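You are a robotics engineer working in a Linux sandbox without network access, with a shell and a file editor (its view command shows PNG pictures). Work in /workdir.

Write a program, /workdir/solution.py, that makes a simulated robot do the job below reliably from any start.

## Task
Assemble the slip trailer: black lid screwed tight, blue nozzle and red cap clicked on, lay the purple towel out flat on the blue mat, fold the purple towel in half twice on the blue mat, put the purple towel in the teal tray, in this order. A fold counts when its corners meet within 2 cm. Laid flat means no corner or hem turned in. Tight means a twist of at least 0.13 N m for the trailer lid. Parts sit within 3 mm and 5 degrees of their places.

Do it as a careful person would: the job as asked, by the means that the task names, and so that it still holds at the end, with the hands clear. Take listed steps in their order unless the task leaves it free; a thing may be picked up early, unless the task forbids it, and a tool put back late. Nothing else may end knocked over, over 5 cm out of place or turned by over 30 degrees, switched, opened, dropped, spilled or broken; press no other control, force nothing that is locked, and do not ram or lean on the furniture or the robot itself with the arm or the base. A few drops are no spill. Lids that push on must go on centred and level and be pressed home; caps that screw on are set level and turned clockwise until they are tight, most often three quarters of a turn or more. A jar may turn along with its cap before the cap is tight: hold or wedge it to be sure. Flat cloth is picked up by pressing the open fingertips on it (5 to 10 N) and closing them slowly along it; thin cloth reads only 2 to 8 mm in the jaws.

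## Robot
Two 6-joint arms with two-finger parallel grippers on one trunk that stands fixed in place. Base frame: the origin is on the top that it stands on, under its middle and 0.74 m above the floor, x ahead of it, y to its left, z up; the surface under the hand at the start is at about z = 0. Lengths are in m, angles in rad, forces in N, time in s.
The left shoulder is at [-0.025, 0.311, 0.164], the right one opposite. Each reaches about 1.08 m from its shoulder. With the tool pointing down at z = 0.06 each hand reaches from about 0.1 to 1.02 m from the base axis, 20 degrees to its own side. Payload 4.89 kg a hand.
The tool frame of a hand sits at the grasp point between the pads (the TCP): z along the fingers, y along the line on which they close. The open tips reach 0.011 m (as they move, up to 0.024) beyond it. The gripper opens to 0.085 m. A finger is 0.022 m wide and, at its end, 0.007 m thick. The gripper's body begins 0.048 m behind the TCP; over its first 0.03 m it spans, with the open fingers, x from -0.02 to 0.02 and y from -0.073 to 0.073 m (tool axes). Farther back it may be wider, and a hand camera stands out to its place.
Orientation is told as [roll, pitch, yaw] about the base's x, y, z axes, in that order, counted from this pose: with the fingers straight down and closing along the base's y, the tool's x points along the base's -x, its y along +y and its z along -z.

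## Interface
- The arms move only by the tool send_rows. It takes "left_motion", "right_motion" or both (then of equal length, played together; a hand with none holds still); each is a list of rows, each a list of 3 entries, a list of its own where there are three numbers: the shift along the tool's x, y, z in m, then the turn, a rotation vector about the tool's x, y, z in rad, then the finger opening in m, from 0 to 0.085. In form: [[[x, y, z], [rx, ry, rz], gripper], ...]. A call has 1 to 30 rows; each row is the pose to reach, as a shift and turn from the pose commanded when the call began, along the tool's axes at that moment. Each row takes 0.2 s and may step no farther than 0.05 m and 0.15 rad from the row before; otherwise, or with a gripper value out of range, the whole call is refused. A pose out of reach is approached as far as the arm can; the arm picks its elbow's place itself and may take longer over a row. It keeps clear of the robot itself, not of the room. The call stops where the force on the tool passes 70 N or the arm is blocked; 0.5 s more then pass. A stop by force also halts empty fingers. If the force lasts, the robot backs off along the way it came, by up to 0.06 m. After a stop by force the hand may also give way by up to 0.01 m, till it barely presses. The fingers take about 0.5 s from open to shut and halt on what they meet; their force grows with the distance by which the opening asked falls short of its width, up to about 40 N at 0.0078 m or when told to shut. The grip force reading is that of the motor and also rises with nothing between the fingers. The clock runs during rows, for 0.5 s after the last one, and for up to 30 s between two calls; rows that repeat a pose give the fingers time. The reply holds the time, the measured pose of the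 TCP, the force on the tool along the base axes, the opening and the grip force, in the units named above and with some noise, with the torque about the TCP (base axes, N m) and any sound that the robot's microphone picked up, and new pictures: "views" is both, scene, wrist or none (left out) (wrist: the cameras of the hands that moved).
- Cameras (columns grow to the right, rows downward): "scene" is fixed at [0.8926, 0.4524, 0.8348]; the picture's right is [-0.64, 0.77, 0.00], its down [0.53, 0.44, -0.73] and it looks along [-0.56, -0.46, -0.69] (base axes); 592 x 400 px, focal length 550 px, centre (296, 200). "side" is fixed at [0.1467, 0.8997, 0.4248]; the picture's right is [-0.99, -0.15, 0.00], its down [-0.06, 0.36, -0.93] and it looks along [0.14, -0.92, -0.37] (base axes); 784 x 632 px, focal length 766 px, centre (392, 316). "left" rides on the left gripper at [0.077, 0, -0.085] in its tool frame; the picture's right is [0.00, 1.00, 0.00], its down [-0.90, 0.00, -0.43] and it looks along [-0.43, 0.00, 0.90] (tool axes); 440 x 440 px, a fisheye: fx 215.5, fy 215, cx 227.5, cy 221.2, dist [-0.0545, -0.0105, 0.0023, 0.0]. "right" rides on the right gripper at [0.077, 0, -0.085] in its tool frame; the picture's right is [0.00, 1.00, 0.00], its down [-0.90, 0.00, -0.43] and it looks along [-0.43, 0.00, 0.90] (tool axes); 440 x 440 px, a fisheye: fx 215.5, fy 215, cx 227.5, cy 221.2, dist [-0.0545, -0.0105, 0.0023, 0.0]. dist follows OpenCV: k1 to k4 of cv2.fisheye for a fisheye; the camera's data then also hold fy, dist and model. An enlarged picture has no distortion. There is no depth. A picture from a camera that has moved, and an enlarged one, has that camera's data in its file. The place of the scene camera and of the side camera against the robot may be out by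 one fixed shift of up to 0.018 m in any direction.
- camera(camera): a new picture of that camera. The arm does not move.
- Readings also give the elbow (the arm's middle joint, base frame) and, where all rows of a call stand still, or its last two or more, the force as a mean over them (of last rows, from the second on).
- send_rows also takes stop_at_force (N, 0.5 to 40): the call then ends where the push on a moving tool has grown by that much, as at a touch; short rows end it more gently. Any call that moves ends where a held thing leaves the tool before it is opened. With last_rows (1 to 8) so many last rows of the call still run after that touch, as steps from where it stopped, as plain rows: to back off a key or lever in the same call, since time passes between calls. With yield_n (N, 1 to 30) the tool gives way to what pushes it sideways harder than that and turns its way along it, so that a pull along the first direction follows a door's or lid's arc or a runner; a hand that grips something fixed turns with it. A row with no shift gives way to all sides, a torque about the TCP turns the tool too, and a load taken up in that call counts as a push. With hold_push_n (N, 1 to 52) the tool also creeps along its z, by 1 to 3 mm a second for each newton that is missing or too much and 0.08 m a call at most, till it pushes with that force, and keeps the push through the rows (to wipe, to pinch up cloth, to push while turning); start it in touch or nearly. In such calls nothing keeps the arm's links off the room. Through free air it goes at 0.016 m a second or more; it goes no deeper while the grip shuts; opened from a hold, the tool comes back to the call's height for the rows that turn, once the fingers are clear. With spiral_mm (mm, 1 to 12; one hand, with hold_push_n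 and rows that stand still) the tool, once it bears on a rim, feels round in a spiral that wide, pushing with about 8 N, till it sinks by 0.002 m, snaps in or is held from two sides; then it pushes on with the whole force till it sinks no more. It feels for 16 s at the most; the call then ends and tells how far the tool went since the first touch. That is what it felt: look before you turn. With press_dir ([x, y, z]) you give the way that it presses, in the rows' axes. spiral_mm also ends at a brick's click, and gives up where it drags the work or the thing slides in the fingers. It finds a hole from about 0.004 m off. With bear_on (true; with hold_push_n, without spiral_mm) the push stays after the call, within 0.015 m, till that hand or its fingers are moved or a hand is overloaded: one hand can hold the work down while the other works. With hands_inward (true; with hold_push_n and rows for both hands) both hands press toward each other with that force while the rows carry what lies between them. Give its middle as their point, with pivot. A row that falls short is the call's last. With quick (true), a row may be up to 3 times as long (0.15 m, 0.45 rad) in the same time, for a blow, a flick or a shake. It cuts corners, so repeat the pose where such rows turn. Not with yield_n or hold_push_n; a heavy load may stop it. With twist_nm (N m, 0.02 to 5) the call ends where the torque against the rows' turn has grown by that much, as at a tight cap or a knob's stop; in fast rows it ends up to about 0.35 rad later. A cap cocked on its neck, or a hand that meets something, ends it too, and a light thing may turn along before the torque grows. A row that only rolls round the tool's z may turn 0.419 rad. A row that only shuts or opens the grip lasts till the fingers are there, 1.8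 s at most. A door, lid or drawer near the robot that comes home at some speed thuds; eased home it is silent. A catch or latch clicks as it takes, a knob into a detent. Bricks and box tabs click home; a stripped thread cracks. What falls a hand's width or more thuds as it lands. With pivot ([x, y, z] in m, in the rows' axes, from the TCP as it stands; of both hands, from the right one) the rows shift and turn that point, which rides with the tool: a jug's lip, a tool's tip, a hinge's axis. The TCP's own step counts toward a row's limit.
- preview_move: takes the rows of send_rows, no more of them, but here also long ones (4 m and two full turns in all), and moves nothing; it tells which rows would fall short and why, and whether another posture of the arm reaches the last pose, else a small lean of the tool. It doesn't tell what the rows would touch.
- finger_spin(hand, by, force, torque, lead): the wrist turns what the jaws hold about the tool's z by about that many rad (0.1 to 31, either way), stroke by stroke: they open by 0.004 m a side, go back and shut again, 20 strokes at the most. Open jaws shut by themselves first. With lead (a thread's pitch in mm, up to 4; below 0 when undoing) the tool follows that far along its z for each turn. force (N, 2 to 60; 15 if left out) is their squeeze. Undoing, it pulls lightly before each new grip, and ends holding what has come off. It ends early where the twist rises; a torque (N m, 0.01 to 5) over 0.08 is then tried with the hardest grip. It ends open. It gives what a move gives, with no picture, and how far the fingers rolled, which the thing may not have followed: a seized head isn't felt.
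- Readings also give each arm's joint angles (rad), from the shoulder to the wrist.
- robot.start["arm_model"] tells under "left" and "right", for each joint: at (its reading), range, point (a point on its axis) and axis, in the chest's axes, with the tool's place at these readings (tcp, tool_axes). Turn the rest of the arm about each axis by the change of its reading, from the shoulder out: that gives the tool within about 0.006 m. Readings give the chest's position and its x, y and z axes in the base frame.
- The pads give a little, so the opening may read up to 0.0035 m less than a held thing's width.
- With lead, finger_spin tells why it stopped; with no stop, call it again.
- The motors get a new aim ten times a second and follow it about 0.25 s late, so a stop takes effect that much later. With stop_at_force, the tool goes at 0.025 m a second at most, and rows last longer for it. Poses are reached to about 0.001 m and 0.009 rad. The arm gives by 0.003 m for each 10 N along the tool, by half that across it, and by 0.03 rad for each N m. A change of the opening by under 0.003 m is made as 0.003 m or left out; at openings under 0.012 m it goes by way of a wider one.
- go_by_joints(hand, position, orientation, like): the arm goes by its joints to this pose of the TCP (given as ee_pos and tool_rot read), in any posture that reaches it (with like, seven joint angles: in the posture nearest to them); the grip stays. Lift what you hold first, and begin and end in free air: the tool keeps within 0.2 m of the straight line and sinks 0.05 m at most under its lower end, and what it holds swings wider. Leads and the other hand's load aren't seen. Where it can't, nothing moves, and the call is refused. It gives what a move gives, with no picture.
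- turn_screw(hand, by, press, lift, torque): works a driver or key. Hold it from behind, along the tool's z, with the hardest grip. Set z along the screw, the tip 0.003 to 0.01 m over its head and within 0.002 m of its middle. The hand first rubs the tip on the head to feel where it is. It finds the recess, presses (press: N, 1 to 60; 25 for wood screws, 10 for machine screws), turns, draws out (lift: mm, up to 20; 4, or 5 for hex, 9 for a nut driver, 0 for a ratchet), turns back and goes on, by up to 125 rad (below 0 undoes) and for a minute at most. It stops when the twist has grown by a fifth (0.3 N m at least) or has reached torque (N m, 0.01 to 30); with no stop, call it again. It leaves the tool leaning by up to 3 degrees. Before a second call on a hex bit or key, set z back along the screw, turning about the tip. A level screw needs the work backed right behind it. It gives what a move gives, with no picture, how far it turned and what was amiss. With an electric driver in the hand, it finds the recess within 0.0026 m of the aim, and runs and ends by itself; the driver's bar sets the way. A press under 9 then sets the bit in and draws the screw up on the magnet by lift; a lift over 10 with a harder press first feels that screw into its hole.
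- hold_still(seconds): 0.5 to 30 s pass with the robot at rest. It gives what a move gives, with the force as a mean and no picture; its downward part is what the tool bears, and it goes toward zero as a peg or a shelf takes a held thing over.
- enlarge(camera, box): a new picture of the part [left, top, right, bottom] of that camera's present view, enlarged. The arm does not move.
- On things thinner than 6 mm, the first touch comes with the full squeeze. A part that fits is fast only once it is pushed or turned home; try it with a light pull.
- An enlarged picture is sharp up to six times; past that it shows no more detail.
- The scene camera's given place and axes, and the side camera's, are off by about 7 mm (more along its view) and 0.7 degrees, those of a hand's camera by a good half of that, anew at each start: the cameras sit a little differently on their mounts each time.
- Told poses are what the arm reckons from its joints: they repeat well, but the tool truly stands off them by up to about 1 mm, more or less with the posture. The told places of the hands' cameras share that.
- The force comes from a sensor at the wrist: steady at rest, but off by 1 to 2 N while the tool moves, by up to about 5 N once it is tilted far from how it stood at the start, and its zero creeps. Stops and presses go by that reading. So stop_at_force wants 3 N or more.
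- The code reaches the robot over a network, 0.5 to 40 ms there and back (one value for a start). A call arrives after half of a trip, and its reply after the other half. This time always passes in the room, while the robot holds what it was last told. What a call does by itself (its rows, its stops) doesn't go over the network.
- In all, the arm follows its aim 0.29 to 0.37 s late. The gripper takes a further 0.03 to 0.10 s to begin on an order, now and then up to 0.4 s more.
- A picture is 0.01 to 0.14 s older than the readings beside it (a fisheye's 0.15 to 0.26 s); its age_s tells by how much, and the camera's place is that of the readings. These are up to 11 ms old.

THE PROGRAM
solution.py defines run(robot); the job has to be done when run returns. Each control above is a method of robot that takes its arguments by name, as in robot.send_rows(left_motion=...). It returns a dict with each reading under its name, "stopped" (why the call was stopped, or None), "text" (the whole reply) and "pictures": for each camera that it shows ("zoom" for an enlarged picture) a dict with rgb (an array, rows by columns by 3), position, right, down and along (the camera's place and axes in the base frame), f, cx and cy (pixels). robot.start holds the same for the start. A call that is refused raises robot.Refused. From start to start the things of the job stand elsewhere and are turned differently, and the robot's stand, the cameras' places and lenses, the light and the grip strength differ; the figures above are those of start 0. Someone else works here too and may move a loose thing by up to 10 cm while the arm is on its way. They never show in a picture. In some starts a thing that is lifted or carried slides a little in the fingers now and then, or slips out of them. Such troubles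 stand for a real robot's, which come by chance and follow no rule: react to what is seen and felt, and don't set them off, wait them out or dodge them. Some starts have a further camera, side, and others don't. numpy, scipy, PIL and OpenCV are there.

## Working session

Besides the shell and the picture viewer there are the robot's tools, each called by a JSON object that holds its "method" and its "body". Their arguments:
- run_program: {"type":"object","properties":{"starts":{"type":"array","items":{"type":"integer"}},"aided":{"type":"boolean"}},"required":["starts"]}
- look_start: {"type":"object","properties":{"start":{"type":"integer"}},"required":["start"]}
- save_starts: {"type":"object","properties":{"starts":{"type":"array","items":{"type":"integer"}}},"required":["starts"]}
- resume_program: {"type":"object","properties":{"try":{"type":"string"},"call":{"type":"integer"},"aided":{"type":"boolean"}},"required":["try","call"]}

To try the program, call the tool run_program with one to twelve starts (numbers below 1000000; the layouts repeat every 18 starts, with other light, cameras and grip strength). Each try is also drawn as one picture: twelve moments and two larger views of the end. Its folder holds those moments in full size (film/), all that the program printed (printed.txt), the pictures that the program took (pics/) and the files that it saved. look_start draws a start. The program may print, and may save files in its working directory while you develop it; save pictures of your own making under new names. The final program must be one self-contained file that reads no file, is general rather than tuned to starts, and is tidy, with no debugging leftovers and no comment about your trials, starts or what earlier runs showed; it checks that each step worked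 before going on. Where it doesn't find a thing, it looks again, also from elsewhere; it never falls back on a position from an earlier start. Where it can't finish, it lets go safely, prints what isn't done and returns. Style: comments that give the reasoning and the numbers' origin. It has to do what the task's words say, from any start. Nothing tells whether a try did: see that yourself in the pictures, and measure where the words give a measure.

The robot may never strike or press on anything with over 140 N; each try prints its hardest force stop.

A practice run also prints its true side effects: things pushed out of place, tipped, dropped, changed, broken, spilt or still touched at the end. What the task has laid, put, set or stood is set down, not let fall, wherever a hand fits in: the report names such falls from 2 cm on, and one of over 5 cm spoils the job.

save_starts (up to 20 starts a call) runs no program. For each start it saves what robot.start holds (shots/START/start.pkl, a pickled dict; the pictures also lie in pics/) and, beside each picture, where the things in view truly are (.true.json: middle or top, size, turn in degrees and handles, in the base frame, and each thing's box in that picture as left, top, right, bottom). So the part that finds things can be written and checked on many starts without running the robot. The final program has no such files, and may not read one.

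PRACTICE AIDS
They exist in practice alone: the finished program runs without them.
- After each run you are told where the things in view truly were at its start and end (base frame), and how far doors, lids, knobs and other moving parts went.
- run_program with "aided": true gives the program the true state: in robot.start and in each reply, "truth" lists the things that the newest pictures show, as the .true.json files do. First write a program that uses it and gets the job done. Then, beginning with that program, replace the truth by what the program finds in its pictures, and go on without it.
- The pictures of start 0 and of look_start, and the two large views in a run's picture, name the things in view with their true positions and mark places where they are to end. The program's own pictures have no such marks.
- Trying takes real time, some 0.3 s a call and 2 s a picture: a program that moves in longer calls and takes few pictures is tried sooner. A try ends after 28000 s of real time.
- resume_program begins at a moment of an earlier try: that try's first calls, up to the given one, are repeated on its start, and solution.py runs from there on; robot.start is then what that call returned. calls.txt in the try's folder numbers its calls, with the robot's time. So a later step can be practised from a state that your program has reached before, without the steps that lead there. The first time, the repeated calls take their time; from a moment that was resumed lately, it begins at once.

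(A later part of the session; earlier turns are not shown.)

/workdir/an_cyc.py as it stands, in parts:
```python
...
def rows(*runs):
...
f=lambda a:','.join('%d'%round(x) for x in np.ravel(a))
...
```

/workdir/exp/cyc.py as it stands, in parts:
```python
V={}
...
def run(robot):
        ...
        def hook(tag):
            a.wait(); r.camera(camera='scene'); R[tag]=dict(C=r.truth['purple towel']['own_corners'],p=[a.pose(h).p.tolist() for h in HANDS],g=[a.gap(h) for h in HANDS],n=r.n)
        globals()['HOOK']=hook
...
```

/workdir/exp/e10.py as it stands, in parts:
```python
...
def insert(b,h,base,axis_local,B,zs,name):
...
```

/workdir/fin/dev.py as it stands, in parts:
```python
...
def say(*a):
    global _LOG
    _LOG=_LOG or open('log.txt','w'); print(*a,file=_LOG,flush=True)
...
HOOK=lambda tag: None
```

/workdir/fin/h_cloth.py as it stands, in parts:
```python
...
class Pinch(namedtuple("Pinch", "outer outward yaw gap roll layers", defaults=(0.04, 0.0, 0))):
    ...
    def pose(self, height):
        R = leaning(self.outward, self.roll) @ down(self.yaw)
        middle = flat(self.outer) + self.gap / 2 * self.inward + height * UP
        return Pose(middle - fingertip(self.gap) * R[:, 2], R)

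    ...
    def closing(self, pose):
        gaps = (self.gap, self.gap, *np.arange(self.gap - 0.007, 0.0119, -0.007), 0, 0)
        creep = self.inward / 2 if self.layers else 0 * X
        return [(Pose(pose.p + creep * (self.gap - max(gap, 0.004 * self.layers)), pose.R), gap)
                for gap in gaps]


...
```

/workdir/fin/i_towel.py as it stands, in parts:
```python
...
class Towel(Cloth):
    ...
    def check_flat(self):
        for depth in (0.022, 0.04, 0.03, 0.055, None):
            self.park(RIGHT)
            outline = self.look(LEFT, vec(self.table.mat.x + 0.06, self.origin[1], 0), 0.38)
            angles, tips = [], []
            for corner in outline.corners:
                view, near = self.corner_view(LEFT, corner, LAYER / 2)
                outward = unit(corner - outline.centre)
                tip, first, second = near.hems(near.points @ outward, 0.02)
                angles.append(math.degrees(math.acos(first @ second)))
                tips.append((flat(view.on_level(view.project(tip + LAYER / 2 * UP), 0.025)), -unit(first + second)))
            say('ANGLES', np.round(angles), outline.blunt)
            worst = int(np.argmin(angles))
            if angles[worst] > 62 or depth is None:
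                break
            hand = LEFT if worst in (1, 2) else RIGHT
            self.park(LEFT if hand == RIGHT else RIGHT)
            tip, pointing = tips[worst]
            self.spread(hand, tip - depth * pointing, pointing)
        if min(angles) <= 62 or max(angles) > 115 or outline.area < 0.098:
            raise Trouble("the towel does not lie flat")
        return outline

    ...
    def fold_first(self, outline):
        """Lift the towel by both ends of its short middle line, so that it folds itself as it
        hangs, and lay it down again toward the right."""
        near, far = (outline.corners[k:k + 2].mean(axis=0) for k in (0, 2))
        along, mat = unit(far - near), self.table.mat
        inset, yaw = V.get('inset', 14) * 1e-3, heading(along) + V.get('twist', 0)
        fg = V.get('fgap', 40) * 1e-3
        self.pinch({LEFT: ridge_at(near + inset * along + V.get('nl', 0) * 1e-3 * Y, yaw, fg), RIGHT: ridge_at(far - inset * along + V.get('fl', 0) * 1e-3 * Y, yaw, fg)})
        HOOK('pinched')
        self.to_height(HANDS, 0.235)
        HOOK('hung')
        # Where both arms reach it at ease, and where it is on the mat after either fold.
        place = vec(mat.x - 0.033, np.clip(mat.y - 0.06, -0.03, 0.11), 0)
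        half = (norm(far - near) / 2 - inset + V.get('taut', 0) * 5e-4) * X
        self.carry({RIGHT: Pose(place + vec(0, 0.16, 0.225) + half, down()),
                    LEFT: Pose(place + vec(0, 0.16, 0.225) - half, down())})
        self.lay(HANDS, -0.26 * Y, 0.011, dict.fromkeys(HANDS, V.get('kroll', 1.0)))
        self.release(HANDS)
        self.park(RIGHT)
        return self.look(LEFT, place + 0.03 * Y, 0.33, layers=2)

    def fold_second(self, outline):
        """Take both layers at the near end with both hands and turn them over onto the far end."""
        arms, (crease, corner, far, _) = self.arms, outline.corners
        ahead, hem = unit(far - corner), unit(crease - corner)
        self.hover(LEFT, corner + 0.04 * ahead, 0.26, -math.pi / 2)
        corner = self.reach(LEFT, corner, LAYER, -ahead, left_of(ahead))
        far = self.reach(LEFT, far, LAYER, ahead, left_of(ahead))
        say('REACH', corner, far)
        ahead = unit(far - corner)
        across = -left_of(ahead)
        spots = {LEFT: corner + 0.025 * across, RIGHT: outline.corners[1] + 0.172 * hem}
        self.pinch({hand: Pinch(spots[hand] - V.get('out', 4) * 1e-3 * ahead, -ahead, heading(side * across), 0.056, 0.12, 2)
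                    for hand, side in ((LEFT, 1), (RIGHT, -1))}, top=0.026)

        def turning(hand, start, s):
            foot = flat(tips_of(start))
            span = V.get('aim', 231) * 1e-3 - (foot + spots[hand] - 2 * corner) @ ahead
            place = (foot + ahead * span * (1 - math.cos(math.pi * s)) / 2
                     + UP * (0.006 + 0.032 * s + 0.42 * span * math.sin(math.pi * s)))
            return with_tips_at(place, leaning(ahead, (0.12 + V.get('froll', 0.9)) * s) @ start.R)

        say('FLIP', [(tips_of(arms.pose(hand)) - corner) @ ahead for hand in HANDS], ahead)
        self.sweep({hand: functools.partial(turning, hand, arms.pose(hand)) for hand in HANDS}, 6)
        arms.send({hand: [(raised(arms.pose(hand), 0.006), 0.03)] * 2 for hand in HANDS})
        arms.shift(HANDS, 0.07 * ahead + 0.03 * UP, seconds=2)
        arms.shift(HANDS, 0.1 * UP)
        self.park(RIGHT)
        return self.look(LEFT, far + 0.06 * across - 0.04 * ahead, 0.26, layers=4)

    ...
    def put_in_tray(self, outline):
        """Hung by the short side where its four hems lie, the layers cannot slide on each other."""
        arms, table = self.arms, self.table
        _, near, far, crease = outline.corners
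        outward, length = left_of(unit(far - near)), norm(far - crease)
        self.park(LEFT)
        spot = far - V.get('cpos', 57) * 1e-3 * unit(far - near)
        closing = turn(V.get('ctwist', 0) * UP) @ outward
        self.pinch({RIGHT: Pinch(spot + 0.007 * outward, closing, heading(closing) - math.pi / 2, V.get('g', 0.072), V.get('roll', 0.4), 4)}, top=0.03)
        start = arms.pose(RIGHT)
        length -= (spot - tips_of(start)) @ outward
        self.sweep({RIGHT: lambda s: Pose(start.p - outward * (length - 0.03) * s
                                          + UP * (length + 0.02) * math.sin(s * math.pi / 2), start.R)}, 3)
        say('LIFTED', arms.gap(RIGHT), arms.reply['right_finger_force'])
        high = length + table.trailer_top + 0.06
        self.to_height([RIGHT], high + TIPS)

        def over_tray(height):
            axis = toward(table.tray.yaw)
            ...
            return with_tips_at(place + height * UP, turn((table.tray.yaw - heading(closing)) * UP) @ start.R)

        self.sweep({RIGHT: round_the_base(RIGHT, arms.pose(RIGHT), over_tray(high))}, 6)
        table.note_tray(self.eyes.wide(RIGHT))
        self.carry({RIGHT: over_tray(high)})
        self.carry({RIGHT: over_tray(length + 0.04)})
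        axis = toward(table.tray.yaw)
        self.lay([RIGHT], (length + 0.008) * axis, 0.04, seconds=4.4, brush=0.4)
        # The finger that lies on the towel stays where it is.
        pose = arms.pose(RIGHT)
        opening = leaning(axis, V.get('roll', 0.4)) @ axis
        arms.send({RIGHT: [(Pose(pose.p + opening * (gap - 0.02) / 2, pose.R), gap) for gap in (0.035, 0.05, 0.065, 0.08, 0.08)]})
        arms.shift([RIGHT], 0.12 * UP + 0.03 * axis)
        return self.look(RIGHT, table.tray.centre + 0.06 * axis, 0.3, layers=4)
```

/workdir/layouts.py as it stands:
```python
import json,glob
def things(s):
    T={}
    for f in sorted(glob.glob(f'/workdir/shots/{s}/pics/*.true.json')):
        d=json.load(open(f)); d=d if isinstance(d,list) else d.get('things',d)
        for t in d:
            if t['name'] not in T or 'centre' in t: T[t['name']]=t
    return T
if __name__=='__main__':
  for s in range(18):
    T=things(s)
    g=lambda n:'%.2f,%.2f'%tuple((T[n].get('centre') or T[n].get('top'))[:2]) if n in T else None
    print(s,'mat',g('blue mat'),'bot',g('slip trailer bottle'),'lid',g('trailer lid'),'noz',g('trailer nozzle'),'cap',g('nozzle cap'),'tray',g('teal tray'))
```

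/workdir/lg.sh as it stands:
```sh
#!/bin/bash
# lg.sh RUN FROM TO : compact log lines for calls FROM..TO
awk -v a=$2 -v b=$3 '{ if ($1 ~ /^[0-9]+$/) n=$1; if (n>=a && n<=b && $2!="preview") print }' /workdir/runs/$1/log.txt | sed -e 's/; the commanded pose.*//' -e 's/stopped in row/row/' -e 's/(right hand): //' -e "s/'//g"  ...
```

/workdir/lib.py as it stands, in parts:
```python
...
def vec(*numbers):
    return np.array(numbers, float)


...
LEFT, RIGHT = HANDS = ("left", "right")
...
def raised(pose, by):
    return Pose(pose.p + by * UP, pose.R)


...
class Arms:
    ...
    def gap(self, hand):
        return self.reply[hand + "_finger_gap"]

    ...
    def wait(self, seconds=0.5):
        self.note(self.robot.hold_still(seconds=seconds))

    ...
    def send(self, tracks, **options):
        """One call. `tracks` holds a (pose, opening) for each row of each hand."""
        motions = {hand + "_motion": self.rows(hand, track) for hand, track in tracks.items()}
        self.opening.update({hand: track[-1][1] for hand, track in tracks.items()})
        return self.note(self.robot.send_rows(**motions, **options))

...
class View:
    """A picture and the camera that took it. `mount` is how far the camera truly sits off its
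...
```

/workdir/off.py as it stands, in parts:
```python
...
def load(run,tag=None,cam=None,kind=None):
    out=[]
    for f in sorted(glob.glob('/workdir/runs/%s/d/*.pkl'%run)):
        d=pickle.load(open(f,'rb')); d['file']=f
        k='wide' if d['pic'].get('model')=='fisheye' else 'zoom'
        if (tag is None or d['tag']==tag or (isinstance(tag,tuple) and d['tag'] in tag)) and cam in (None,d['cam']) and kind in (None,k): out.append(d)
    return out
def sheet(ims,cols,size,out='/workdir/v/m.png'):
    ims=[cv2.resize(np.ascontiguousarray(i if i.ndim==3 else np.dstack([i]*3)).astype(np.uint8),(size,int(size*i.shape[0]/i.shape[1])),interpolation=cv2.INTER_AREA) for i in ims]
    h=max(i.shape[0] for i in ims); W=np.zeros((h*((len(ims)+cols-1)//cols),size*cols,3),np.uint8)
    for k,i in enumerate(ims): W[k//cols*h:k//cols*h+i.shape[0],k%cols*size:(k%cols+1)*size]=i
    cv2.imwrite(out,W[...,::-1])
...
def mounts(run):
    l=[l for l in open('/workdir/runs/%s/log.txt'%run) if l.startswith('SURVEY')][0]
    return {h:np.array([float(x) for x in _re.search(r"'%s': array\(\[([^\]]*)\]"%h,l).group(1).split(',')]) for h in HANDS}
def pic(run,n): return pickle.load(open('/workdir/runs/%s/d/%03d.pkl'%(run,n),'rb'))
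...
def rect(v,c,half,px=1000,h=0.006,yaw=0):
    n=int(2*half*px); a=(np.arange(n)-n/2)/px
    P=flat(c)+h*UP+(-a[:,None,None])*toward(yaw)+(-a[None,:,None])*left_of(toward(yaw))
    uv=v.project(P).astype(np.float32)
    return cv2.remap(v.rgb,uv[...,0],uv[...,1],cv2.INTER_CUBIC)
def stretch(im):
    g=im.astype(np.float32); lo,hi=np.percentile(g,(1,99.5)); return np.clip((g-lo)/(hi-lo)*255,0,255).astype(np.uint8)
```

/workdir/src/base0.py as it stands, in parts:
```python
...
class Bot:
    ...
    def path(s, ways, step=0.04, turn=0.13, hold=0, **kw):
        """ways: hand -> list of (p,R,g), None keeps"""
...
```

```bash
cd /workdir; python3 an_cyc.py 062
```

```text
36.0 4,4,40,0.12,-0.15 t1 i0123 o0.99 k14 b3,1 h-3,0 |g43,43 s12 ov-1,0 |10,16,1/1,0,-14=21 |12,17,0/0,4,0=18 L135 
36.1 2,4,48,0.06,-0.3 t2 flat@279 a corner of the towel is not where it should be
36.2 4,1,40,0.12,-0.3 t1 flat@347 a corner of the towel is not where it should be
37.0 0,4,48,0.12,-0.3 t1 i0123 o0.95 k11 b-1,-3 h-1,-26 |g44,40 s2 ov4,7 |-12,3,7/4,0,-11=24 |-6,6,10/-2,-1,-4=16 L136 
37.1 4,7,40,0.12,-0.15 t1 flat@236 a move ended early (stopped in row 12 (left hand): the held thing left the tool; the commanded pose is now the measured one)
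37.2 2,7,40,0.12,-0.3 t2 flat@326 a corner of the towel is not where it should be
38.0 4,7,40,0.12,-0.15 t1 i0123 o0.97 k13 b3,8 h-3,-16 |g43,36 s20 ov-11,-20 
38.1 2,7,48,0.12,-0.15 t1 i0123 o0.98 k10 b0,4 h-2,1 |g43,43 s10 ov-1,0 |9,15,-2/1,-4,-3=17 |11,20,2/-4,0,0=20 L135 
38.2 0,4,40,0.06,-0.3 t1 flat@332 a move ended early (out of reach)
39.0 2,7,40,0.12,-0.3 t1 i0123 o0.98 k6 b2,7 h-2,-13 |g40,40 s14 ov-9,-12 |15,12,11/-11,-7,-1=19 |14,9,5/-8,1,6=17 L108 
39.1 2,7,48,0.06,-0.15 t1 i0123 o0.96 k23 b1,7 h-7,-2 |g40,40 s12 ov-5,-8 |10,17,1/-6,-7,-2=18 |9,18,-2/-2,-2,2=20 L123 
39.2 4,1,40,0.12,-0.15 t2 i2301 o0.96 k2 b4,3 h-1,0 |g40,40 s6 ov0,-6 |7,16,-1/-6,-7,-8=17 |8,17,-1/-2,5,3=18 L133 
40.0 0,7,40,0.12,-0.3 t1 i0123 o1.00 k14 b0,2 h0,2 |g41,41 s12 ov-6,-2 |11,17,4/-3,-8,-7=19 |16,26,8/-5,-2,2=26 L119 
40.1 0,7,48,0.12,-0.3 t3 flat@289 the left hand gets no hold of the towel
40.2 2,1,40,0.12,-0.3 t2 flat@337 a move ended early (stopped in row 5 (left hand): the held thing left the tool; the commanded pose is now the measured one)
41.0 2,7,40,0.06,-0.15 t1 i0123 o1.00 k13 b1,2 h-3,1 |g44,40 s8 ov-7,1 |7,14,-3/2,-7,-1=18 |8,17,-2/-1,-2,2=19 L120 
41.1 4,7,48,0.06,-0.15 t1 i0123 o0.98 k14 b2,2 h-2,1 |g44,44 s10 ov-4,-7 |9,16,0/-6,-8,-5=18 |3,13,-6/-1,2,5=19 L132 
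41.2 4,1,40,0.06,-0.15 t1 i0123 o0.97 k12 b2,-4 h-1,5 |g40,40 s6 ov0,-1 |7,16,2/0,-8,-13=18 |17,34,21/12,17,14=38 L132 
43.0 4,1,48,0.12,-0.15 t1 i0123 o0.97 k14 b3,-1 h-4,0 |g44,44 s11 ov-3,4 |9,14,-5/6,3,5=19 |10,14,-5/1,4,4=19 L139 
43.1 2,1,40,0.12,-0.3 t1 i0123 o0.97 k15 b1,-5 h-2,23 |g44,41 s-6 ov6,33 
43.2 2,4,40,0.12,-0.15 t1 i0123 o0.98 k12 b-1,0 h0,2 |g44,44 s12 ov-3,-2 |12,17,-1/0,-4,-6=18 |8,18,-2/1,-2,-2=19 L145 
44.0 4,1,48,0.12,-0.3 t1 flat@84 a corner of the towel is not where it should be
44.1 0,7,40,0.06,-0.3 t4 flat@168 no corner of the towel was found
44.2 2,4,48,0.12,-0.15 t0 flat@178 a move ended early (out of reach)
45.0 0,7,40,0.12,-0.15 t1 i0123 o0.98 k15 b-2,1 h-2,3 |g39,39 s9 ov-6,1 |9,17,0/1,-6,-6=18 |6,19,0/0,0,1=19 L115 
45.1 2,7,48,0.06,-0.3 t1 i0123 o0.96 k13 b0,1 h-1,2 |g55,55 s13 ov-2,-2 |13,18,3/-1,-8,-5=20 |14,24,5/1,4,4=25 L140 
45.2 2,4,40,0.06,-0.3 t1 i0123 o0.97 k5 b-1,-2 h-3,24 |g39,32 s-10 ov-1,37 
46.0 4,7,40,0.06,-0.3 t1 i0123 o0.99 k19 b2,1 h-2,2 |g43,43 s12 ov-6,0 |11,16,-4/2,-5,-5=20 |12,21,2/-1,2,0=21 L144 
46.1 2,1,48,0.12,-0.3 t1 i0123 o0.99 k12 b-1,-5 h-1,6 |g43,43 s6 ov-7,0 |6,14,-2/1,-9,-4=17 |12,21,2/-6,-1,0=21 L144 
46.2 4,7,40,0.12,-0.3 t2 i2301 o0.99 k13 b-1,2 h1,-2 |g43,41 s10 ov-3,-4 |9,16,2/-3,-9,-6=18 |14,22,5/-3,4,5=22 L139 
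47.0 4,1,40,0.06,-0.15 t1 i0123 o0.99 k8 b3,2 h-2,2 |g40,40 s8 ov-7,-3 |7,15,-2/-3,-6,-8=17 |9,19,1/-3,2,1=19 L132 
47.1 4,7,48,0.06,-0.3 t1 i0123 o0.99 k9 b2,5 h-2,-3 |g45,45 s8 ov-7,-8 |6,16,-1/-6,-12,-9=20 |9,20,1/-2,2,1=20 L135 
47.2 4,1,48,0.06,-0.15 t1 i0123 o0.98 k13 b2,-3 h-1,3 |g45,45 s6 ov-6,-2 |7,15,0/-2,-9,-2=17 |8,19,-2/0,-3,1=21 L120 
49.0 0,4,40,0.06,-0.3 t1 i0123 o0.98 k16 b-1,-2 h-2,5 |g43,43 s11 ov1,-1 |10,16,1/-1,-4,-5=16 |13,20,3/0,5,3=21 L132 
49.1 4,1,48,0.12,-0.3 t1 flat@229 the towel shows no third corner
49.2 0,7,48,0.12,-0.15 t1 i0123 o0.95 k20 b-4,3 h2,27 |g43,53 s0 ov13,36 
```

```bash
cd /workdir && cat > /tmp/s6.py <<'E'
import sys; sys.path.insert(0,'/workdir')
from off import *
ims=[]
for a in sys.argv[1:]:
    run,lo,hi=a.split(':')
    for d in load(run,kind='wide'):
        n=int(d['file'][-7:-4])
        if int(lo)<=n<=int(hi):
            im=d['pic']['rgb'].copy(); cv2.putText(im,'%s %d %s'%(run[9:],n,d['cam'][0]),(5,30),0,1,(255,255,0),2); ims.append(im)
sheet(ims,6,260); print(len(ims))
E
python3 /tmp/s6.py 062_start44:35:90 062_start36:170:280 062_start49:170:229; grep -E "TIP|TRAIL|PINCH|PEAK|ANGLES|TROUBLE" runs/062_start44/log.txt | head -12
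```

```text
18
TIP [0.4295 0.205  0.    ] [ 0.9819  0.1893 -0.    ]
PINCH [(0.0052, 40.4)]
TRAIL [ 0.4491 -0.0381  0.    ] [ 0.0143 -0.9999 -0.    ] 0.43388166251048943
PINCH [(0.0041, 39.8)]
PEAK [0.5514 0.0658 0.    ] [0.5759 0.0611 0.    ] 0.37753776824658164
PINCH [(0.0041, 39.5)]
TROUBLE a corner of the towel is not where it should be
TIP [0.9105 0.3407 0.    ] [ 0.9975 -0.0712 -0.    ]
PINCH [(0.0063, 18.2)]
TRAIL [ 0.4824 -0.011   0.    ] [-0.0462 -0.9989 -0.    ] 0.4090187299807941
TIP [ 0.4824 -0.011   0.    ] [-0.0462 -0.9989 -0.    ]
PINCH [(0.0081, 24.3)]
```

View /workdir/v/m.png

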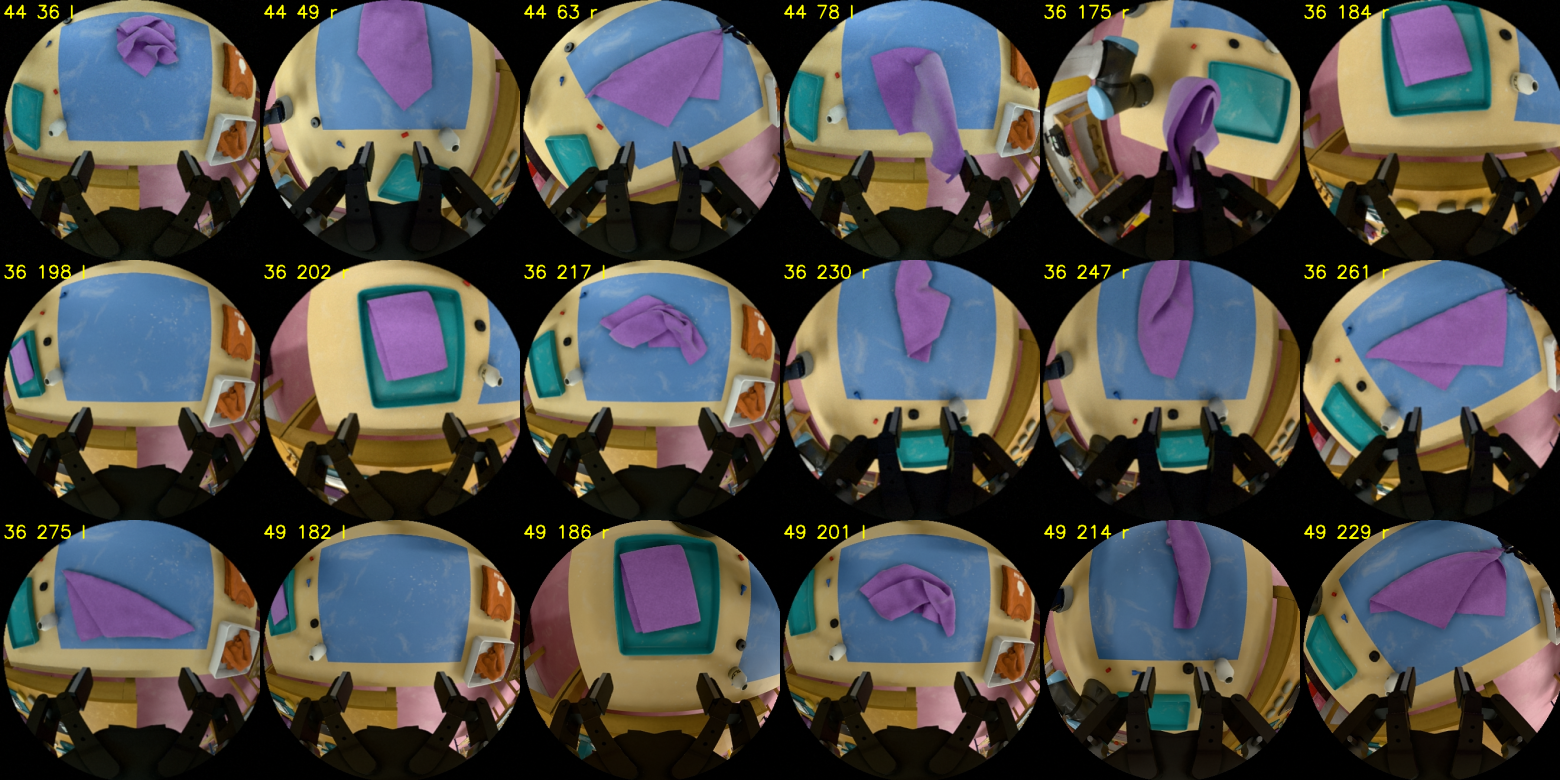

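```bash
cd /workdir && ./lg.sh 062_start44 36 84 150 | grep -v "^ *>>" | awk 'NR<=12 || NR>44' | cut -c1-150; python3 - <<'E'
from off import *
ims=[]
for n in (78,):
    im=pic('062_start44',n)['pic']['rgb']; ims.append(im[220:360,240:380])
for d in load('062_start44',kind='wide',cam='left')[5:9]:
    ims.append(d['pic']['rgb'][220:360,240:380])
sheet(ims,5,300)
E
```

```text
36 camera {camera: left} flat
TIP [.4295 .205  .    ] [ .9819  .1893 -.    ]
37 l t 6.5 [.4091,.2009,.1994] [-.004,.001,.188] F [.3,.6,.7] T [-.08,.04,.01] gap .0396 .2 
38 l t 61.5 [.4103,.2016,.143] [-.002,.003,.188] F [.0,.0,.0] T [.0,.0,.0] gap .0396 .1 
39 l t 63.3 [.4109,.2014,.0628] [-.004,.001,.188] F [.0,.3,.5] T [-.05,.0,.0] gap .0396 .0 
40 l t 64.3 [.4096,.2011,.0627] [-.004,.001,.188] F [.3,-.1,.5] T [.01,.04,.0] gap .0396 .1 
41 l t 67.2 [.4098,.201,.026] [-.004,.003,.188] F [.3,-.1,3.0] T [-.01,.09,-.01] gap .04 .6 {stop_at_force: 3.0}
42 l t 7.2 [.4101,.2014,.0265] [.005,-.002,.188] F [-1.3,2.7,13.4] T [.2,.24,-.03] gap .0052 4.4 {hold_push_n: 10}
PINCH [(.0052,4.4)]
43 l t 74.6 [.3595,.1777,.5167] [-.002,.0,.089] F [.6,-.1,-.2] T [.14,.06,.06] gap .0048 4.1 
44 l t 78.9 [.4197,-.0053,.5208] [-.002,.007,1.573] F [.5,.7,-.8] T [-.1,.23,-.22] gap .0048 39.9 
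45 l t 8.7 [.4192,-.0053,.4701] [-.004,.007,1.573] F [.7,.0,.6] T [-.01,.24,-.2] gap .0048 39.8 
71 r t 131.8 [.2957,-.019,.2899] [-.005,-.007,-1.567] F [-.6,1.5,-.4] T [.02,-.09,.12] gap .0041 39.7 
72 l t 138.0 [.6059,.3259,.0463] [.004,-.005,.785] F [.0,-.7,.6] T [.12,.11,.19] gap .0048 4.0 
72 r t 138.0 [.5954,-.021,.0456] [-.005,-.007,-1.567] F [-.8,.5,.5] T [.06,-.08,.1] gap .0041 39.9 
73 l t 139.2 [.6059,.326,.0462] [.003,.002,.787] F [-.5,.0,.9] T [.07,-.06,.04] gap .0396 .1 
73 r t 139.2 [.5953,-.021,.0455] [-.005,-.007,-1.567] F [-.6,-.4,.6] T [.03,-.07,.01] gap .04 .0 
74 l t 14.8 [.6058,.3255,.1967] [.003,.002,.787] F [.4,.0,-.2] T [.09,.07,.03] gap .0396 .1 
74 r t 14.8 [.5955,-.0202,.1961] [-.005,-.007,-1.567] F [.4,-.3,-.2] T [.03,.06,-.01] gap .04 .0 
75 r t 145.2 [.4493,-.4994,.3312] [-.002,.002,.0] F [.4,.4,.6] T [-.05,.07,.0] gap .0851 .0 
76 l t 147.6 [.556,.1449,.2945] [.005,-.002,.002] F [.6,.6,-.2] T [.02,.04,.09] gap .0844 .0 
78 camera {camera: left} flat
80 enlarge {camera: left,box: [209,218,262,271]} flat
82 enlarge {camera: left,box: [143,0,193,50]} flat
84 enlarge {camera: left,box: [287,342,337,392]} flat
TROUBLE a corner of the towel is not where it should be
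```

View /workdir/v/m.png

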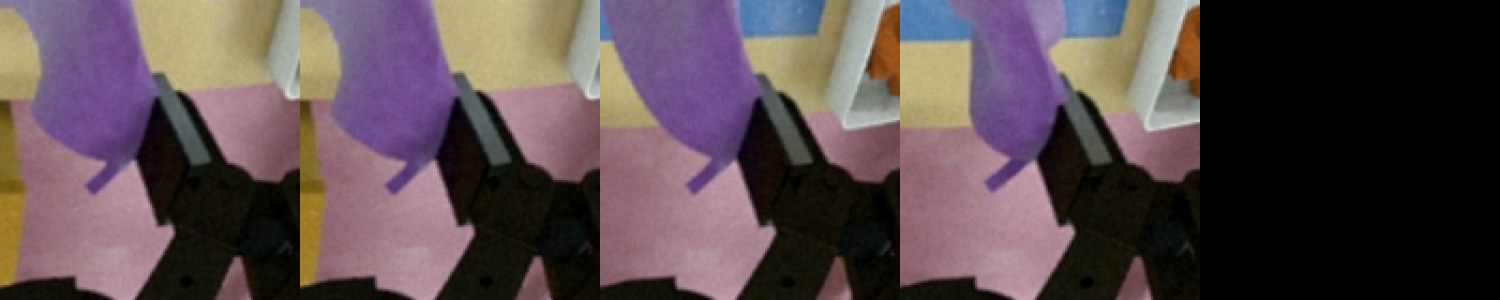

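```bash
cd /workdir; python3 - <<'E'
from an_cyc import *
Rs=[R for R in rows('059','060','061','062') if 'tray' in R and R['f2x']<23 and R['trayx']<30]
Rs.sort(key=lambda R:(R['V'].get('ctwist',0),R['V'].get('cpos',57)))
for R in Rs:
    a,b=R['f2r'],R['trayr']; g=lambda a:(a[0,0],a[1,0]-a[2,0],a[2,0])
    print(R['run'][1:].replace('_start','s'),R['V'].get('ctwist',0),R['V'].get('cpos',57),'BA,CD,DA',f(g(a)),'->',f(g(b)),'dsum %d'%round(sum(g(b)[:2])-sum(g(a)[:2])),'y',f(a[:,1]),'->',f(b[:,1]),'%.0f>%.0f'%(R['f2x'],R['trayx']),'L%d'%(R['lift']*1e4))
E
```

```text
62s39 -0.3 57 BA,CD,DA 15,1,11 -> 14,4,5 dsum 2 y -11,-7,-1 -> -8,1,6 19>17 L108
62s40 -0.3 57 BA,CD,DA 11,13,4 -> 16,18,8 dsum 10 y -3,-8,-7 -> -5,-2,2 19>26 L119
62s45 -0.3 57 BA,CD,DA 13,15,3 -> 14,19,5 dsum 5 y -1,-8,-5 -> 1,4,4 20>25 L140
62s46 -0.3 57 BA,CD,DA 11,20,-4 -> 12,19,2 dsum 0 y 2,-5,-5 -> -1,2,0 20>21 L144
62s46 -0.3 57 BA,CD,DA 6,16,-2 -> 12,19,2 dsum 9 y 1,-9,-4 -> -6,-1,0 17>21 L144
62s46 -0.3 57 BA,CD,DA 9,14,2 -> 14,16,5 dsum 8 y -3,-9,-6 -> -3,4,5 18>22 L139
62s47 -0.3 57 BA,CD,DA 6,17,-1 -> 9,19,1 dsum 5 y -6,-12,-9 -> -2,2,1 20>20 L135
62s49 -0.3 57 BA,CD,DA 10,15,1 -> 13,17,3 dsum 5 y -1,-4,-5 -> 0,5,3 16>21 L132
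60s10 -0.15 42 BA,CD,DA 8,16,-3 -> 10,20,-3 dsum 5 y 4,0,-5 -> 4,7,4 17>20 L133
62s36 -0.15 57 BA,CD,DA 10,15,1 -> 12,17,0 dsum 4 y 1,0,-14 -> 0,4,0 21>18 L135
62s38 -0.15 57 BA,CD,DA 9,17,-2 -> 11,17,2 dsum 3 y 1,-4,-3 -> -4,0,0 17>20 L135
62s39 -0.15 57 BA,CD,DA 10,16,1 -> 9,19,-2 dsum 2 y -6,-7,-2 -> -2,-2,2 18>20 L123
62s39 -0.15 57 BA,CD,DA 7,17,-1 -> 8,18,-1 dsum 2 y -6,-7,-8 -> -2,5,3 17>18 L133
62s41 -0.15 57 BA,CD,DA 7,17,-3 -> 8,19,-2 dsum 3 y 2,-7,-1 -> -1,-2,2 18>19 L120
62s41 -0.15 57 BA,CD,DA 9,16,0 -> 3,19,-6 dsum -3 y -6,-8,-5 -> -1,2,5 18>19 L132
62s43 -0.15 57 BA,CD,DA 9,19,-5 -> 10,19,-5 dsum 1 y 6,3,5 -> 1,4,4 19>19 L139
62s43 -0.15 57 BA,CD,DA 12,18,-1 -> 8,19,-2 dsum -3 y 0,-4,-6 -> 1,-2,-2 18>19 L145
62s45 -0.15 57 BA,CD,DA 9,17,0 -> 6,19,0 dsum -1 y 1,-6,-6 -> 0,0,1 18>19 L115
62s47 -0.15 57 BA,CD,DA 7,17,-2 -> 9,18,1 dsum 3 y -3,-6,-8 -> -3,2,1 17>19 L132
62s47 -0.15 57 BA,CD,DA 7,15,0 -> 8,21,-2 dsum 7 y -2,-9,-2 -> 0,-3,1 17>21 L120
61s1 0 57 BA,CD,DA 12,13,1 -> 7,15,-4 dsum -3 y -8,-7,-4 -> -1,0,3 16>15 L136
61s2 0 57 BA,CD,DA 11,18,-4 -> 7,18,-8 dsum -4 y 4,3,4 -> 2,4,5 18>18 L124
61s4 0 57 BA,CD,DA 8,17,-2 -> 6,20,-9 dsum 1 y 5,3,-2 -> 3,5,3 18>20 L133
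61s13 0 57 BA,CD,DA 5,16,-7 -> 0,20,-16 dsum -1 y 21,17,14 -> 18,18,16 22>23 L124
61s14 0 57 BA,CD,DA 10,14,2 -> 6,19,-7 dsum 1 y -1,-7,-5 -> -1,4,5 17>19 L127
61s15 0 57 BA,CD,DA 10,18,-5 -> 10,19,-4 dsum 1 y -8,-11,-2 -> -5,-10,1 20>21 L135
61s15 0 57 BA,CD,DA 11,18,-2 -> 11,18,0 dsum 0 y 1,-1,-2 -> 6,2,20 18>26 L108
61s16 0 57 BA,CD,DA 9,18,-2 -> 8,22,-6 dsum 4 y -1,-7,-5 -> -3,-5,-1 18>23 L124
61s17 0 57 BA,CD,DA 8,16,-2 -> 4,18,-9 dsum -2 y 1,-4,-1 -> 2,1,4 16>18 L137
60s5 0.15 72 BA,CD,DA 4,16,-7 -> 5,21,-12 dsum 6 y 8,5,3 -> 2,2,5 16>21 L135
```

```bash
cd /workdir && python3 - <<'E'
from an_cyc import *
Rs=[R for R in rows('059','060','061','062') if 'flat' in R]
n=np.linalg.norm
for key in ('0123c0','0123c+','2301c+'):
    S=[]
    for R in Rs:
        k=''.join(map(str,R['idx']))+('c0' if R['cycle']==0 else 'c+')
        if k!=key: continue
        D,C,B,A=1e3*np.array(R['flat']['C'])[R['idx']]
        row=[n(D-C),n(C-B),n(B-A),n(A-D),n(D-B),n(C-A),D[2],C[2],B[2],A[2],1e3*R['flat']['top']]
        if 'f1' in R:
            D,C,B,A=1e3*np.array(R['f1']['C'])[R['idx']]; row+=[n(C-B),n(A-D)]
        else: row+=[np.nan]*2
        S.append(row)
    S=np.array(S); print(key,len(S),'near left far right diagDB diagCA zD zC zB zA top | f1 BC AD'); print(np.nanmedian(S,0).round(0)); print(np.nanstd(S,0).round(1))
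    if len(S)<5: print(S.round(0))
E
python3 - <<'E'
import sys; sys.path.insert(0,'/workdir')
from off import *
ims=[]
for s in (36,38,41,43,37):
    run='062_start%d'%s; M=mounts(run)
    ds=load(run,'flat',kind='zoom')[:4]
    for d in ds: ims.append(stretch(d['pic']['rgb']))
    w=[d for d in load(run,'flat',kind='wide') if d['file']<ds[0]['file']][-1]
    ims.append(stretch(rect(View(w['pic'],M['left']),vec(*w['truth']['purple towel']['centre']),0.23,1500)))
sheet(ims,5,290)
E
```

```text
0123c0 35 near left far right diagDB diagCA zD zC zB zA top | f1 BC AD
[396. 268. 385. 273. 484. 466.   3.   4.   6.   7.  11. 275. 277.]
[1.8 5.3 2.6 2.4 3.7 2.6 0.9 4.8 1.5 1.9 2.4 5.6 1.4]
0123c+ 21 near left far right diagDB diagCA zD zC zB zA top | f1 BC AD
[397. 268. 383. 273. 482. 467.   3.   3.   7.   8.  11. 276. 277.]
[0.6 6.7 6.3 5.7 4.6 4.5 0.7 3.5 2.5 2.  4.7 1.4 0.9]
2301c+ 4 near left far right diagDB diagCA zD zC zB zA top | f1 BC AD
[397. 266. 383. 273. 480. 467.   3.   3.   7.   4.  13. 276. 277.]
[ 7.7 18.6  3.6  2.2  3.3 14.6  0.   3.   2.3  1.   6.2  0.4  0.4]
[[379. 225. 388. 278. 479. 435.   3.   3.   5.   5.  26. 276. 278.]
 [397. 270. 379. 274. 480. 467.   3.  10.   9.   3.  10. 275. 277.]
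 [396. 264. 381. 273. 474. 471.   3.   3.   5.   3.  12. 276. 277.]
 [397. 268. 385. 272. 483. 468.   3.   3.  10.   5.  14. 276. 277.]]
```

View /workdir/v/m.png

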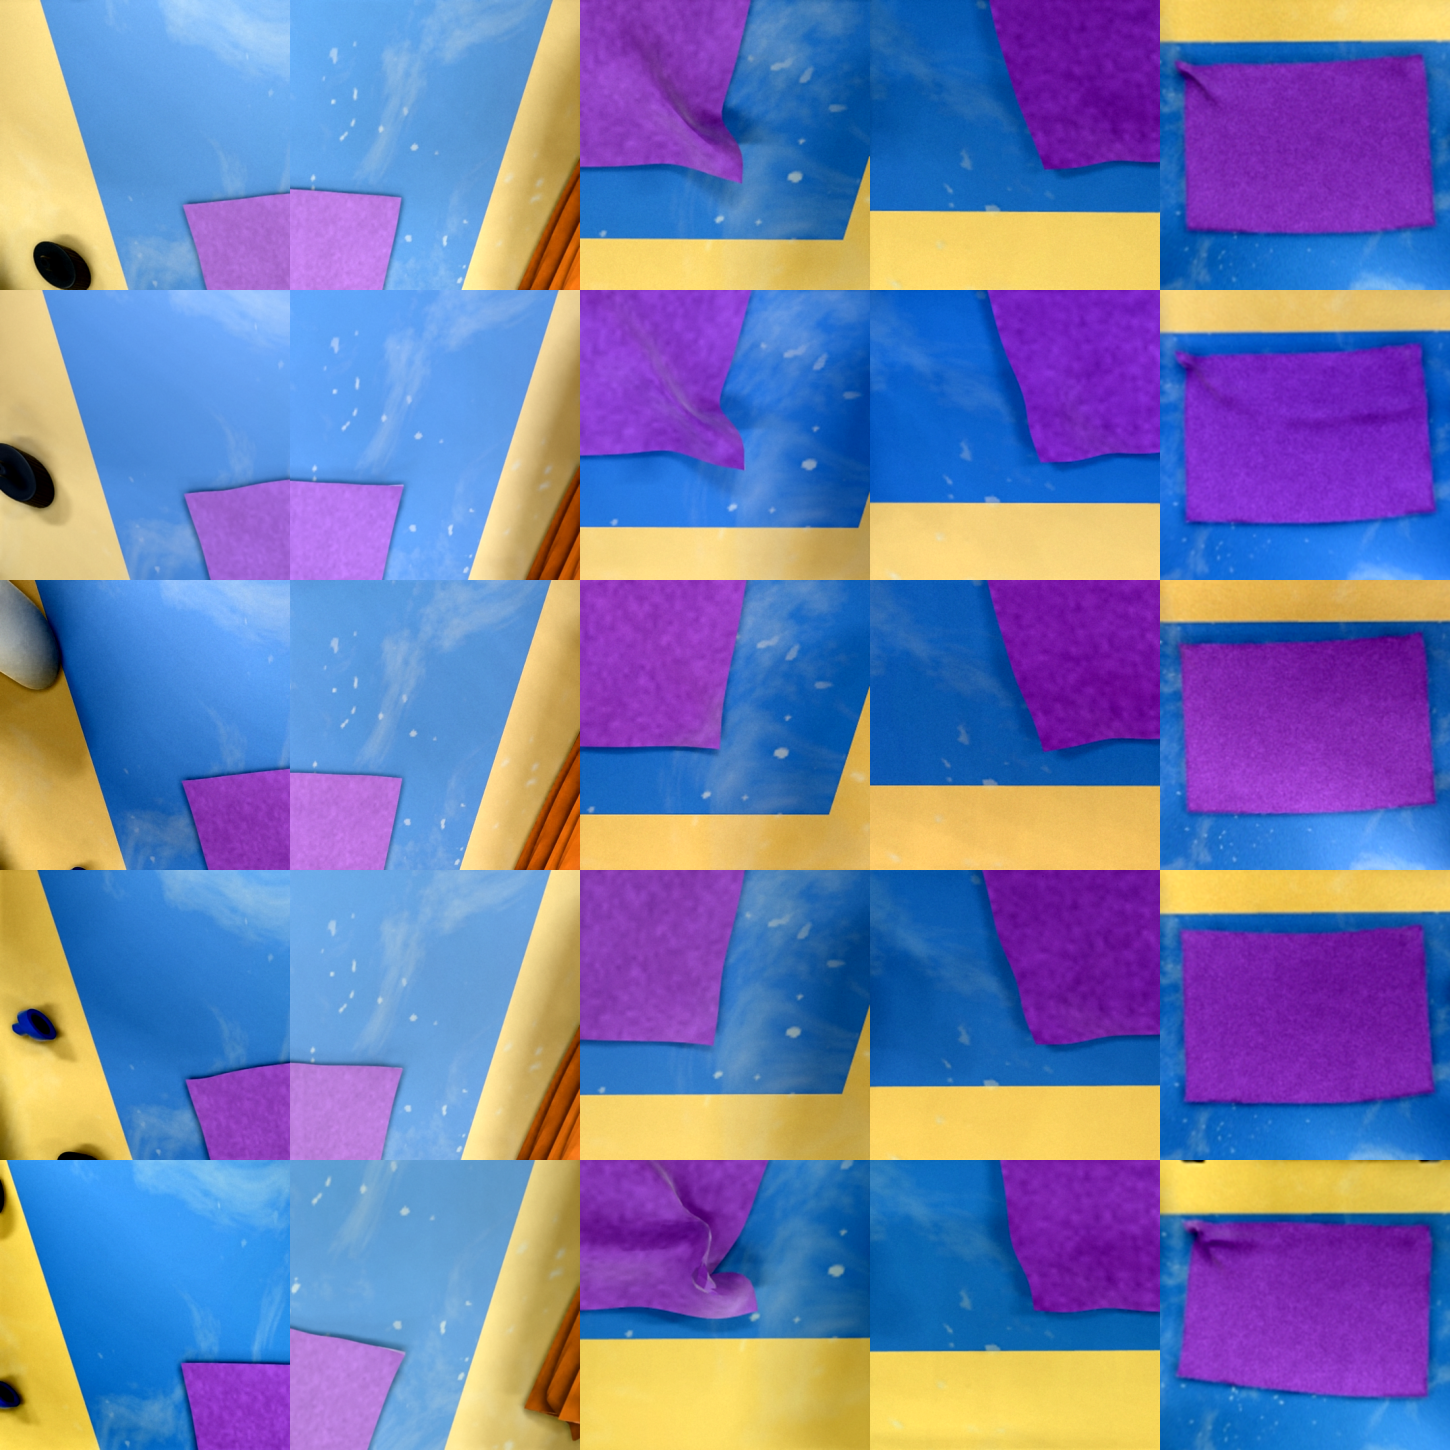

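```bash
cd /workdir && python3 - <<'E'
from an_cyc import *
for R in rows('059','060','061','062'):
    L=R['log']; A=re.findall(r'ANGLES \[([^\]]*)\]',L)
    if not A: continue
    P=re.findall(r'PINCH \[\(([\d.]+), ([\d.]+)\)',L); T=re.findall(r'TIP \[([^\]]*)\] \[([^\]]*)\]',L)
    k=len(re.findall('TRAIL',L)); pre=L[:L.index('PEAK')] if 'PEAK' in L else L
    lp=re.findall(r'PINCH \[\(([\d.]+), ([\d.]+)\)',pre)[-2]
    sp=re.findall(r'TRAIL .*\] ([\d.]+)',L)[-1]
    print(R['run'][1:].replace('_start','s'),R['cycle'],'t%d'%k,lp[0][2:],lp[1][:2],'span',sp[2:5],' | '.join(a.replace('.','').replace('  ',' ') for a in A),'o%.2f'%R['flat']['open'] if 'flat' in R else 'FAIL')
E
```

```text
60s0 0 t1 0049 11 span 457 93 97 79 97 o0.98
60s0 1 t3 0049 12 span 440  90 137 47 90 |  92 135 45 90 |  91 135 46 91 FAIL
60s0 2 t1 0043 24 span 442  93 134 45 92 |  92 130 71 92 o0.94
60s1 0 t1 0044 16 span 460 91 92 80 88 o0.98
60s2 0 t1 0037 39 span 447 93 92 54 92 | 92 91 94 92 o0.99
60s2 1 t1 0047 39 span 442 99 93 75 96 o0.98
60s2 2 t1 004 39 span 458 92 98 48 88 | 91 98 88 88 o0.99
60s3 0 t1 004 24 span 460  94 100 78 95 o0.98
60s3 1 t2 004 24 span 445 93 89 48 99 | 93 89 40 99 | 95 91 46 99 FAIL
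60s3 2 t1 0072 10 span 456 94 99 41 93 |  92 100 46 93 | 92 99 45 93 FAIL
60s4 0 t1 0049 10 span 460 91 91 78 93 o0.99
60s5 0 t1 004 29 span 457  91 100 75 93 o0.99
60s5 1 t1 0043 29 span 454 93 90 78 97 o0.97
60s6 0 t1 0036 30 span 458 55 96 80 96 | 95 96 81 96 o0.96
60s7 0 t1 004 26 span 459 91 99 77 94 o0.97
60s7 2 t2 0043 27 span 432 92 99 90 89 o1.00
60s8 0 t1 0049 9. span 460 91 90 77 95 o0.99
60s9 0 t1 004 23 span 458 94 91 54 93 | 94 92 90 94 o0.98
60s10 0 t1 0037 32 span 461 91 98 81 89 o0.97
60s11 0 t1 0037 34 span 458 92 91 80 98 o0.97
61s0 0 t1 0035 39 span 454 91 91 81 99 o0.99
61s1 0 t1 0036 25 span 460 91 99 77 97 o0.98
61s1 1 t1 0041 26 span 452 89 97 79 90 o0.98
61s2 0 t1 004 26 span 433 92 96 78 96 o0.97
61s3 0 t1 004 24 span 461 89 91 79 94 o0.99
61s4 0 t1 0042 33 span 460 91 98 80 99 o0.98
61s4 1 t1 0042 33 span 434 96 91 60 94 | 96 92 91 93 o0.97
61s8 0 t1 0049 10 span 458 91 91 79 87 o0.97
61s12 0 t1 0038 29 span 459 93 99 80 97 o0.98
61s12 1 t1 0038 30 span 465  93 98 82 101 o0.98
61s13 0 t1 0039 25 span 432 92 96 75 97 o0.99
61s14 0 t1 0035 39 span 458  94 100 79 94 o0.98
61s15 0 t1 0039 26 span 458 89 91 78 92 o0.98
61s15 1 t1 0045 26 span 448 93 96 86 93 o0.97
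61s16 0 t1 004 32 span 463 95 92 78 93 o0.98
61s16 1 t1 0068 16 span 437 101 93 72 88 o0.96
61s17 0 t1 004 28 span 459 90 99 77 95 o0.99
61s17 1 t2 0043 28 span 440 93 93 79 97 o0.98
62s36 0 t1 0041 26 span 460  91 100 55 94 | 91 99 91 95 o0.99
62s36 2 t1 0108 26 span 432  41 66 86 100 FAIL
62s37 0 t1 0036 38 span 444 93 88 68 96 o0.95
62s38 0 t1 0036 39 span 456 91 91 56 91 | 90 91 91 92 o0.97
62s38 1 t1 004 38 span 427 93 95 73 93 o0.98
62s39 0 t1 004 41 span 457  89 100 54 96 | 90 98 91 95 o0.98
62s39 1 t1 0036 41 span 453 90 88 82 98 o0.96
62s39 2 t2 0044 41 span 451 100 100 87 91 o0.96
62s40 0 t1 0035 39 span 459 90 98 79 94 o1.00
62s41 0 t1 0048 11 span 458  90 100 78 87 o1.00
62s41 1 t1 004 36 span 434 92 95 79 95 o0.98
62s41 2 t1 004 36 span 439 99 98 80 93 o0.97
62s43 0 t1 0041 28 span 443 93 91 81 95 o0.97
62s43 1 t1 0044 28 span 432 91 94 80 94 o0.97
62s43 2 t1 0056 17 span 444 93 96 77 95 o0.98
62s45 0 t1 0048 12 span 460 90 99 79 95 o0.98
62s45 1 t1 0044 41 span 447 91 96 80 95 o0.96
62s45 2 t1 006 18 span 435  90 97 104 97 o0.97
62s46 0 t1 0041 31 span 442 93 91 77 95 o0.99
62s46 1 t1 0041 30 span 444 94 87 83 96 o0.99
62s46 2 t2 0036 31 span 425 100 97 79 100 o0.99
62s47 0 t1 004 37 span 428 90 99 55 97 | 90 99 93 97 o0.99
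62s47 1 t1 004 36 span 456 95 97 55 94 | 95 97 94 94 o0.99
62s47 2 t1 004 36 span 450 97 93 80 94 o0.98
62s49 0 t1 0036 33 span 460  91 100 79 94 o0.98
62s49 2 t1 0067 21 span 436 93 96 51 95 |  92 97 103 95 o0.95
```

```bash
cd /workdir && python3 - <<'E'
p='fin/h_cloth.py'; s=open(p).read()
s=s.replace('''        gaps = (self.gap, self.gap, *np.arange(self.gap - 0.007, 0.0119, -0.007), 0, 0)
''','''        gaps = (self.gap, self.gap, *np.arange(self.gap - 0.007, 0.0119, -0.007), 0, 0)
        if self.layers == 4: gaps = [max(gap, V.get('cgap', 0) * 1e-3) for gap in gaps]
''')
open(p,'w').write(s)
p='fin/i_towel.py'; s=open(p).read()
s=s.replace("V.get('fgap', 40)","V.get('fgap', 48)").replace("V.get('nl', 0)","V.get('nl', 3)").replace("V.get('fl', 0)","V.get('fl', 5.5)").replace("V.get('twist', 0)","V.get('twist', 0.12)")
s=s.replace("if angles[worst] > 62 or depth is None:","if angles[worst] > (72 if depth == 0.022 else 62) or depth is None:")
s=s.replace('''            place = (foot + ahead * span * (1 - math.cos(math.pi * s)) / 2
''','''            place = (foot + (ahead * span - V.get('fy', 0) * 1e-3 * across) * (1 - math.cos(math.pi * s)) / 2
''')
s=s.replace('''        start = arms.pose(RIGHT)
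        length -= (spot''','''        HOOK('scooped')
        start = arms.pose(RIGHT)
        length -= (spot''')
s=s.replace('''        # The finger that lies on the towel stays where it is.
''','''        HOOK('laid')
        # The finger that lies on the towel stays where it is.
''')
s=s.replace('''        say('FLIP',''','''        HOOK('gripped')
        say('FLIP',''')
s=s.replace('''        arms.send({hand: [(raised(arms.pose(hand), 0.006), 0.03)] * 2''','''        HOOK('flipped')
        arms.send({hand: [(raised(arms.pose(hand), 0.006), 0.03)] * 2''')
open(p,'w').write(s)
p='exp/cyc.py'; s=open(p).read()
s=s.replace("a.wait(); r.camera(camera='scene');","r.camera(camera='scene');").replace("g=[a.gap(h) for h in HANDS],n=r.n)","g=[a.gap(h) for h in HANDS],n=r.n)")
open(p,'w').write(s)
E
./b.sh exp/cyc.py '[{"n":1,"vary":{"aim":[234,237],"ctwist":[0,-0.07],"cgap":[0,16],"fy":[0,3]}}]'
```

```text
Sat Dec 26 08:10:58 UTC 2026
```

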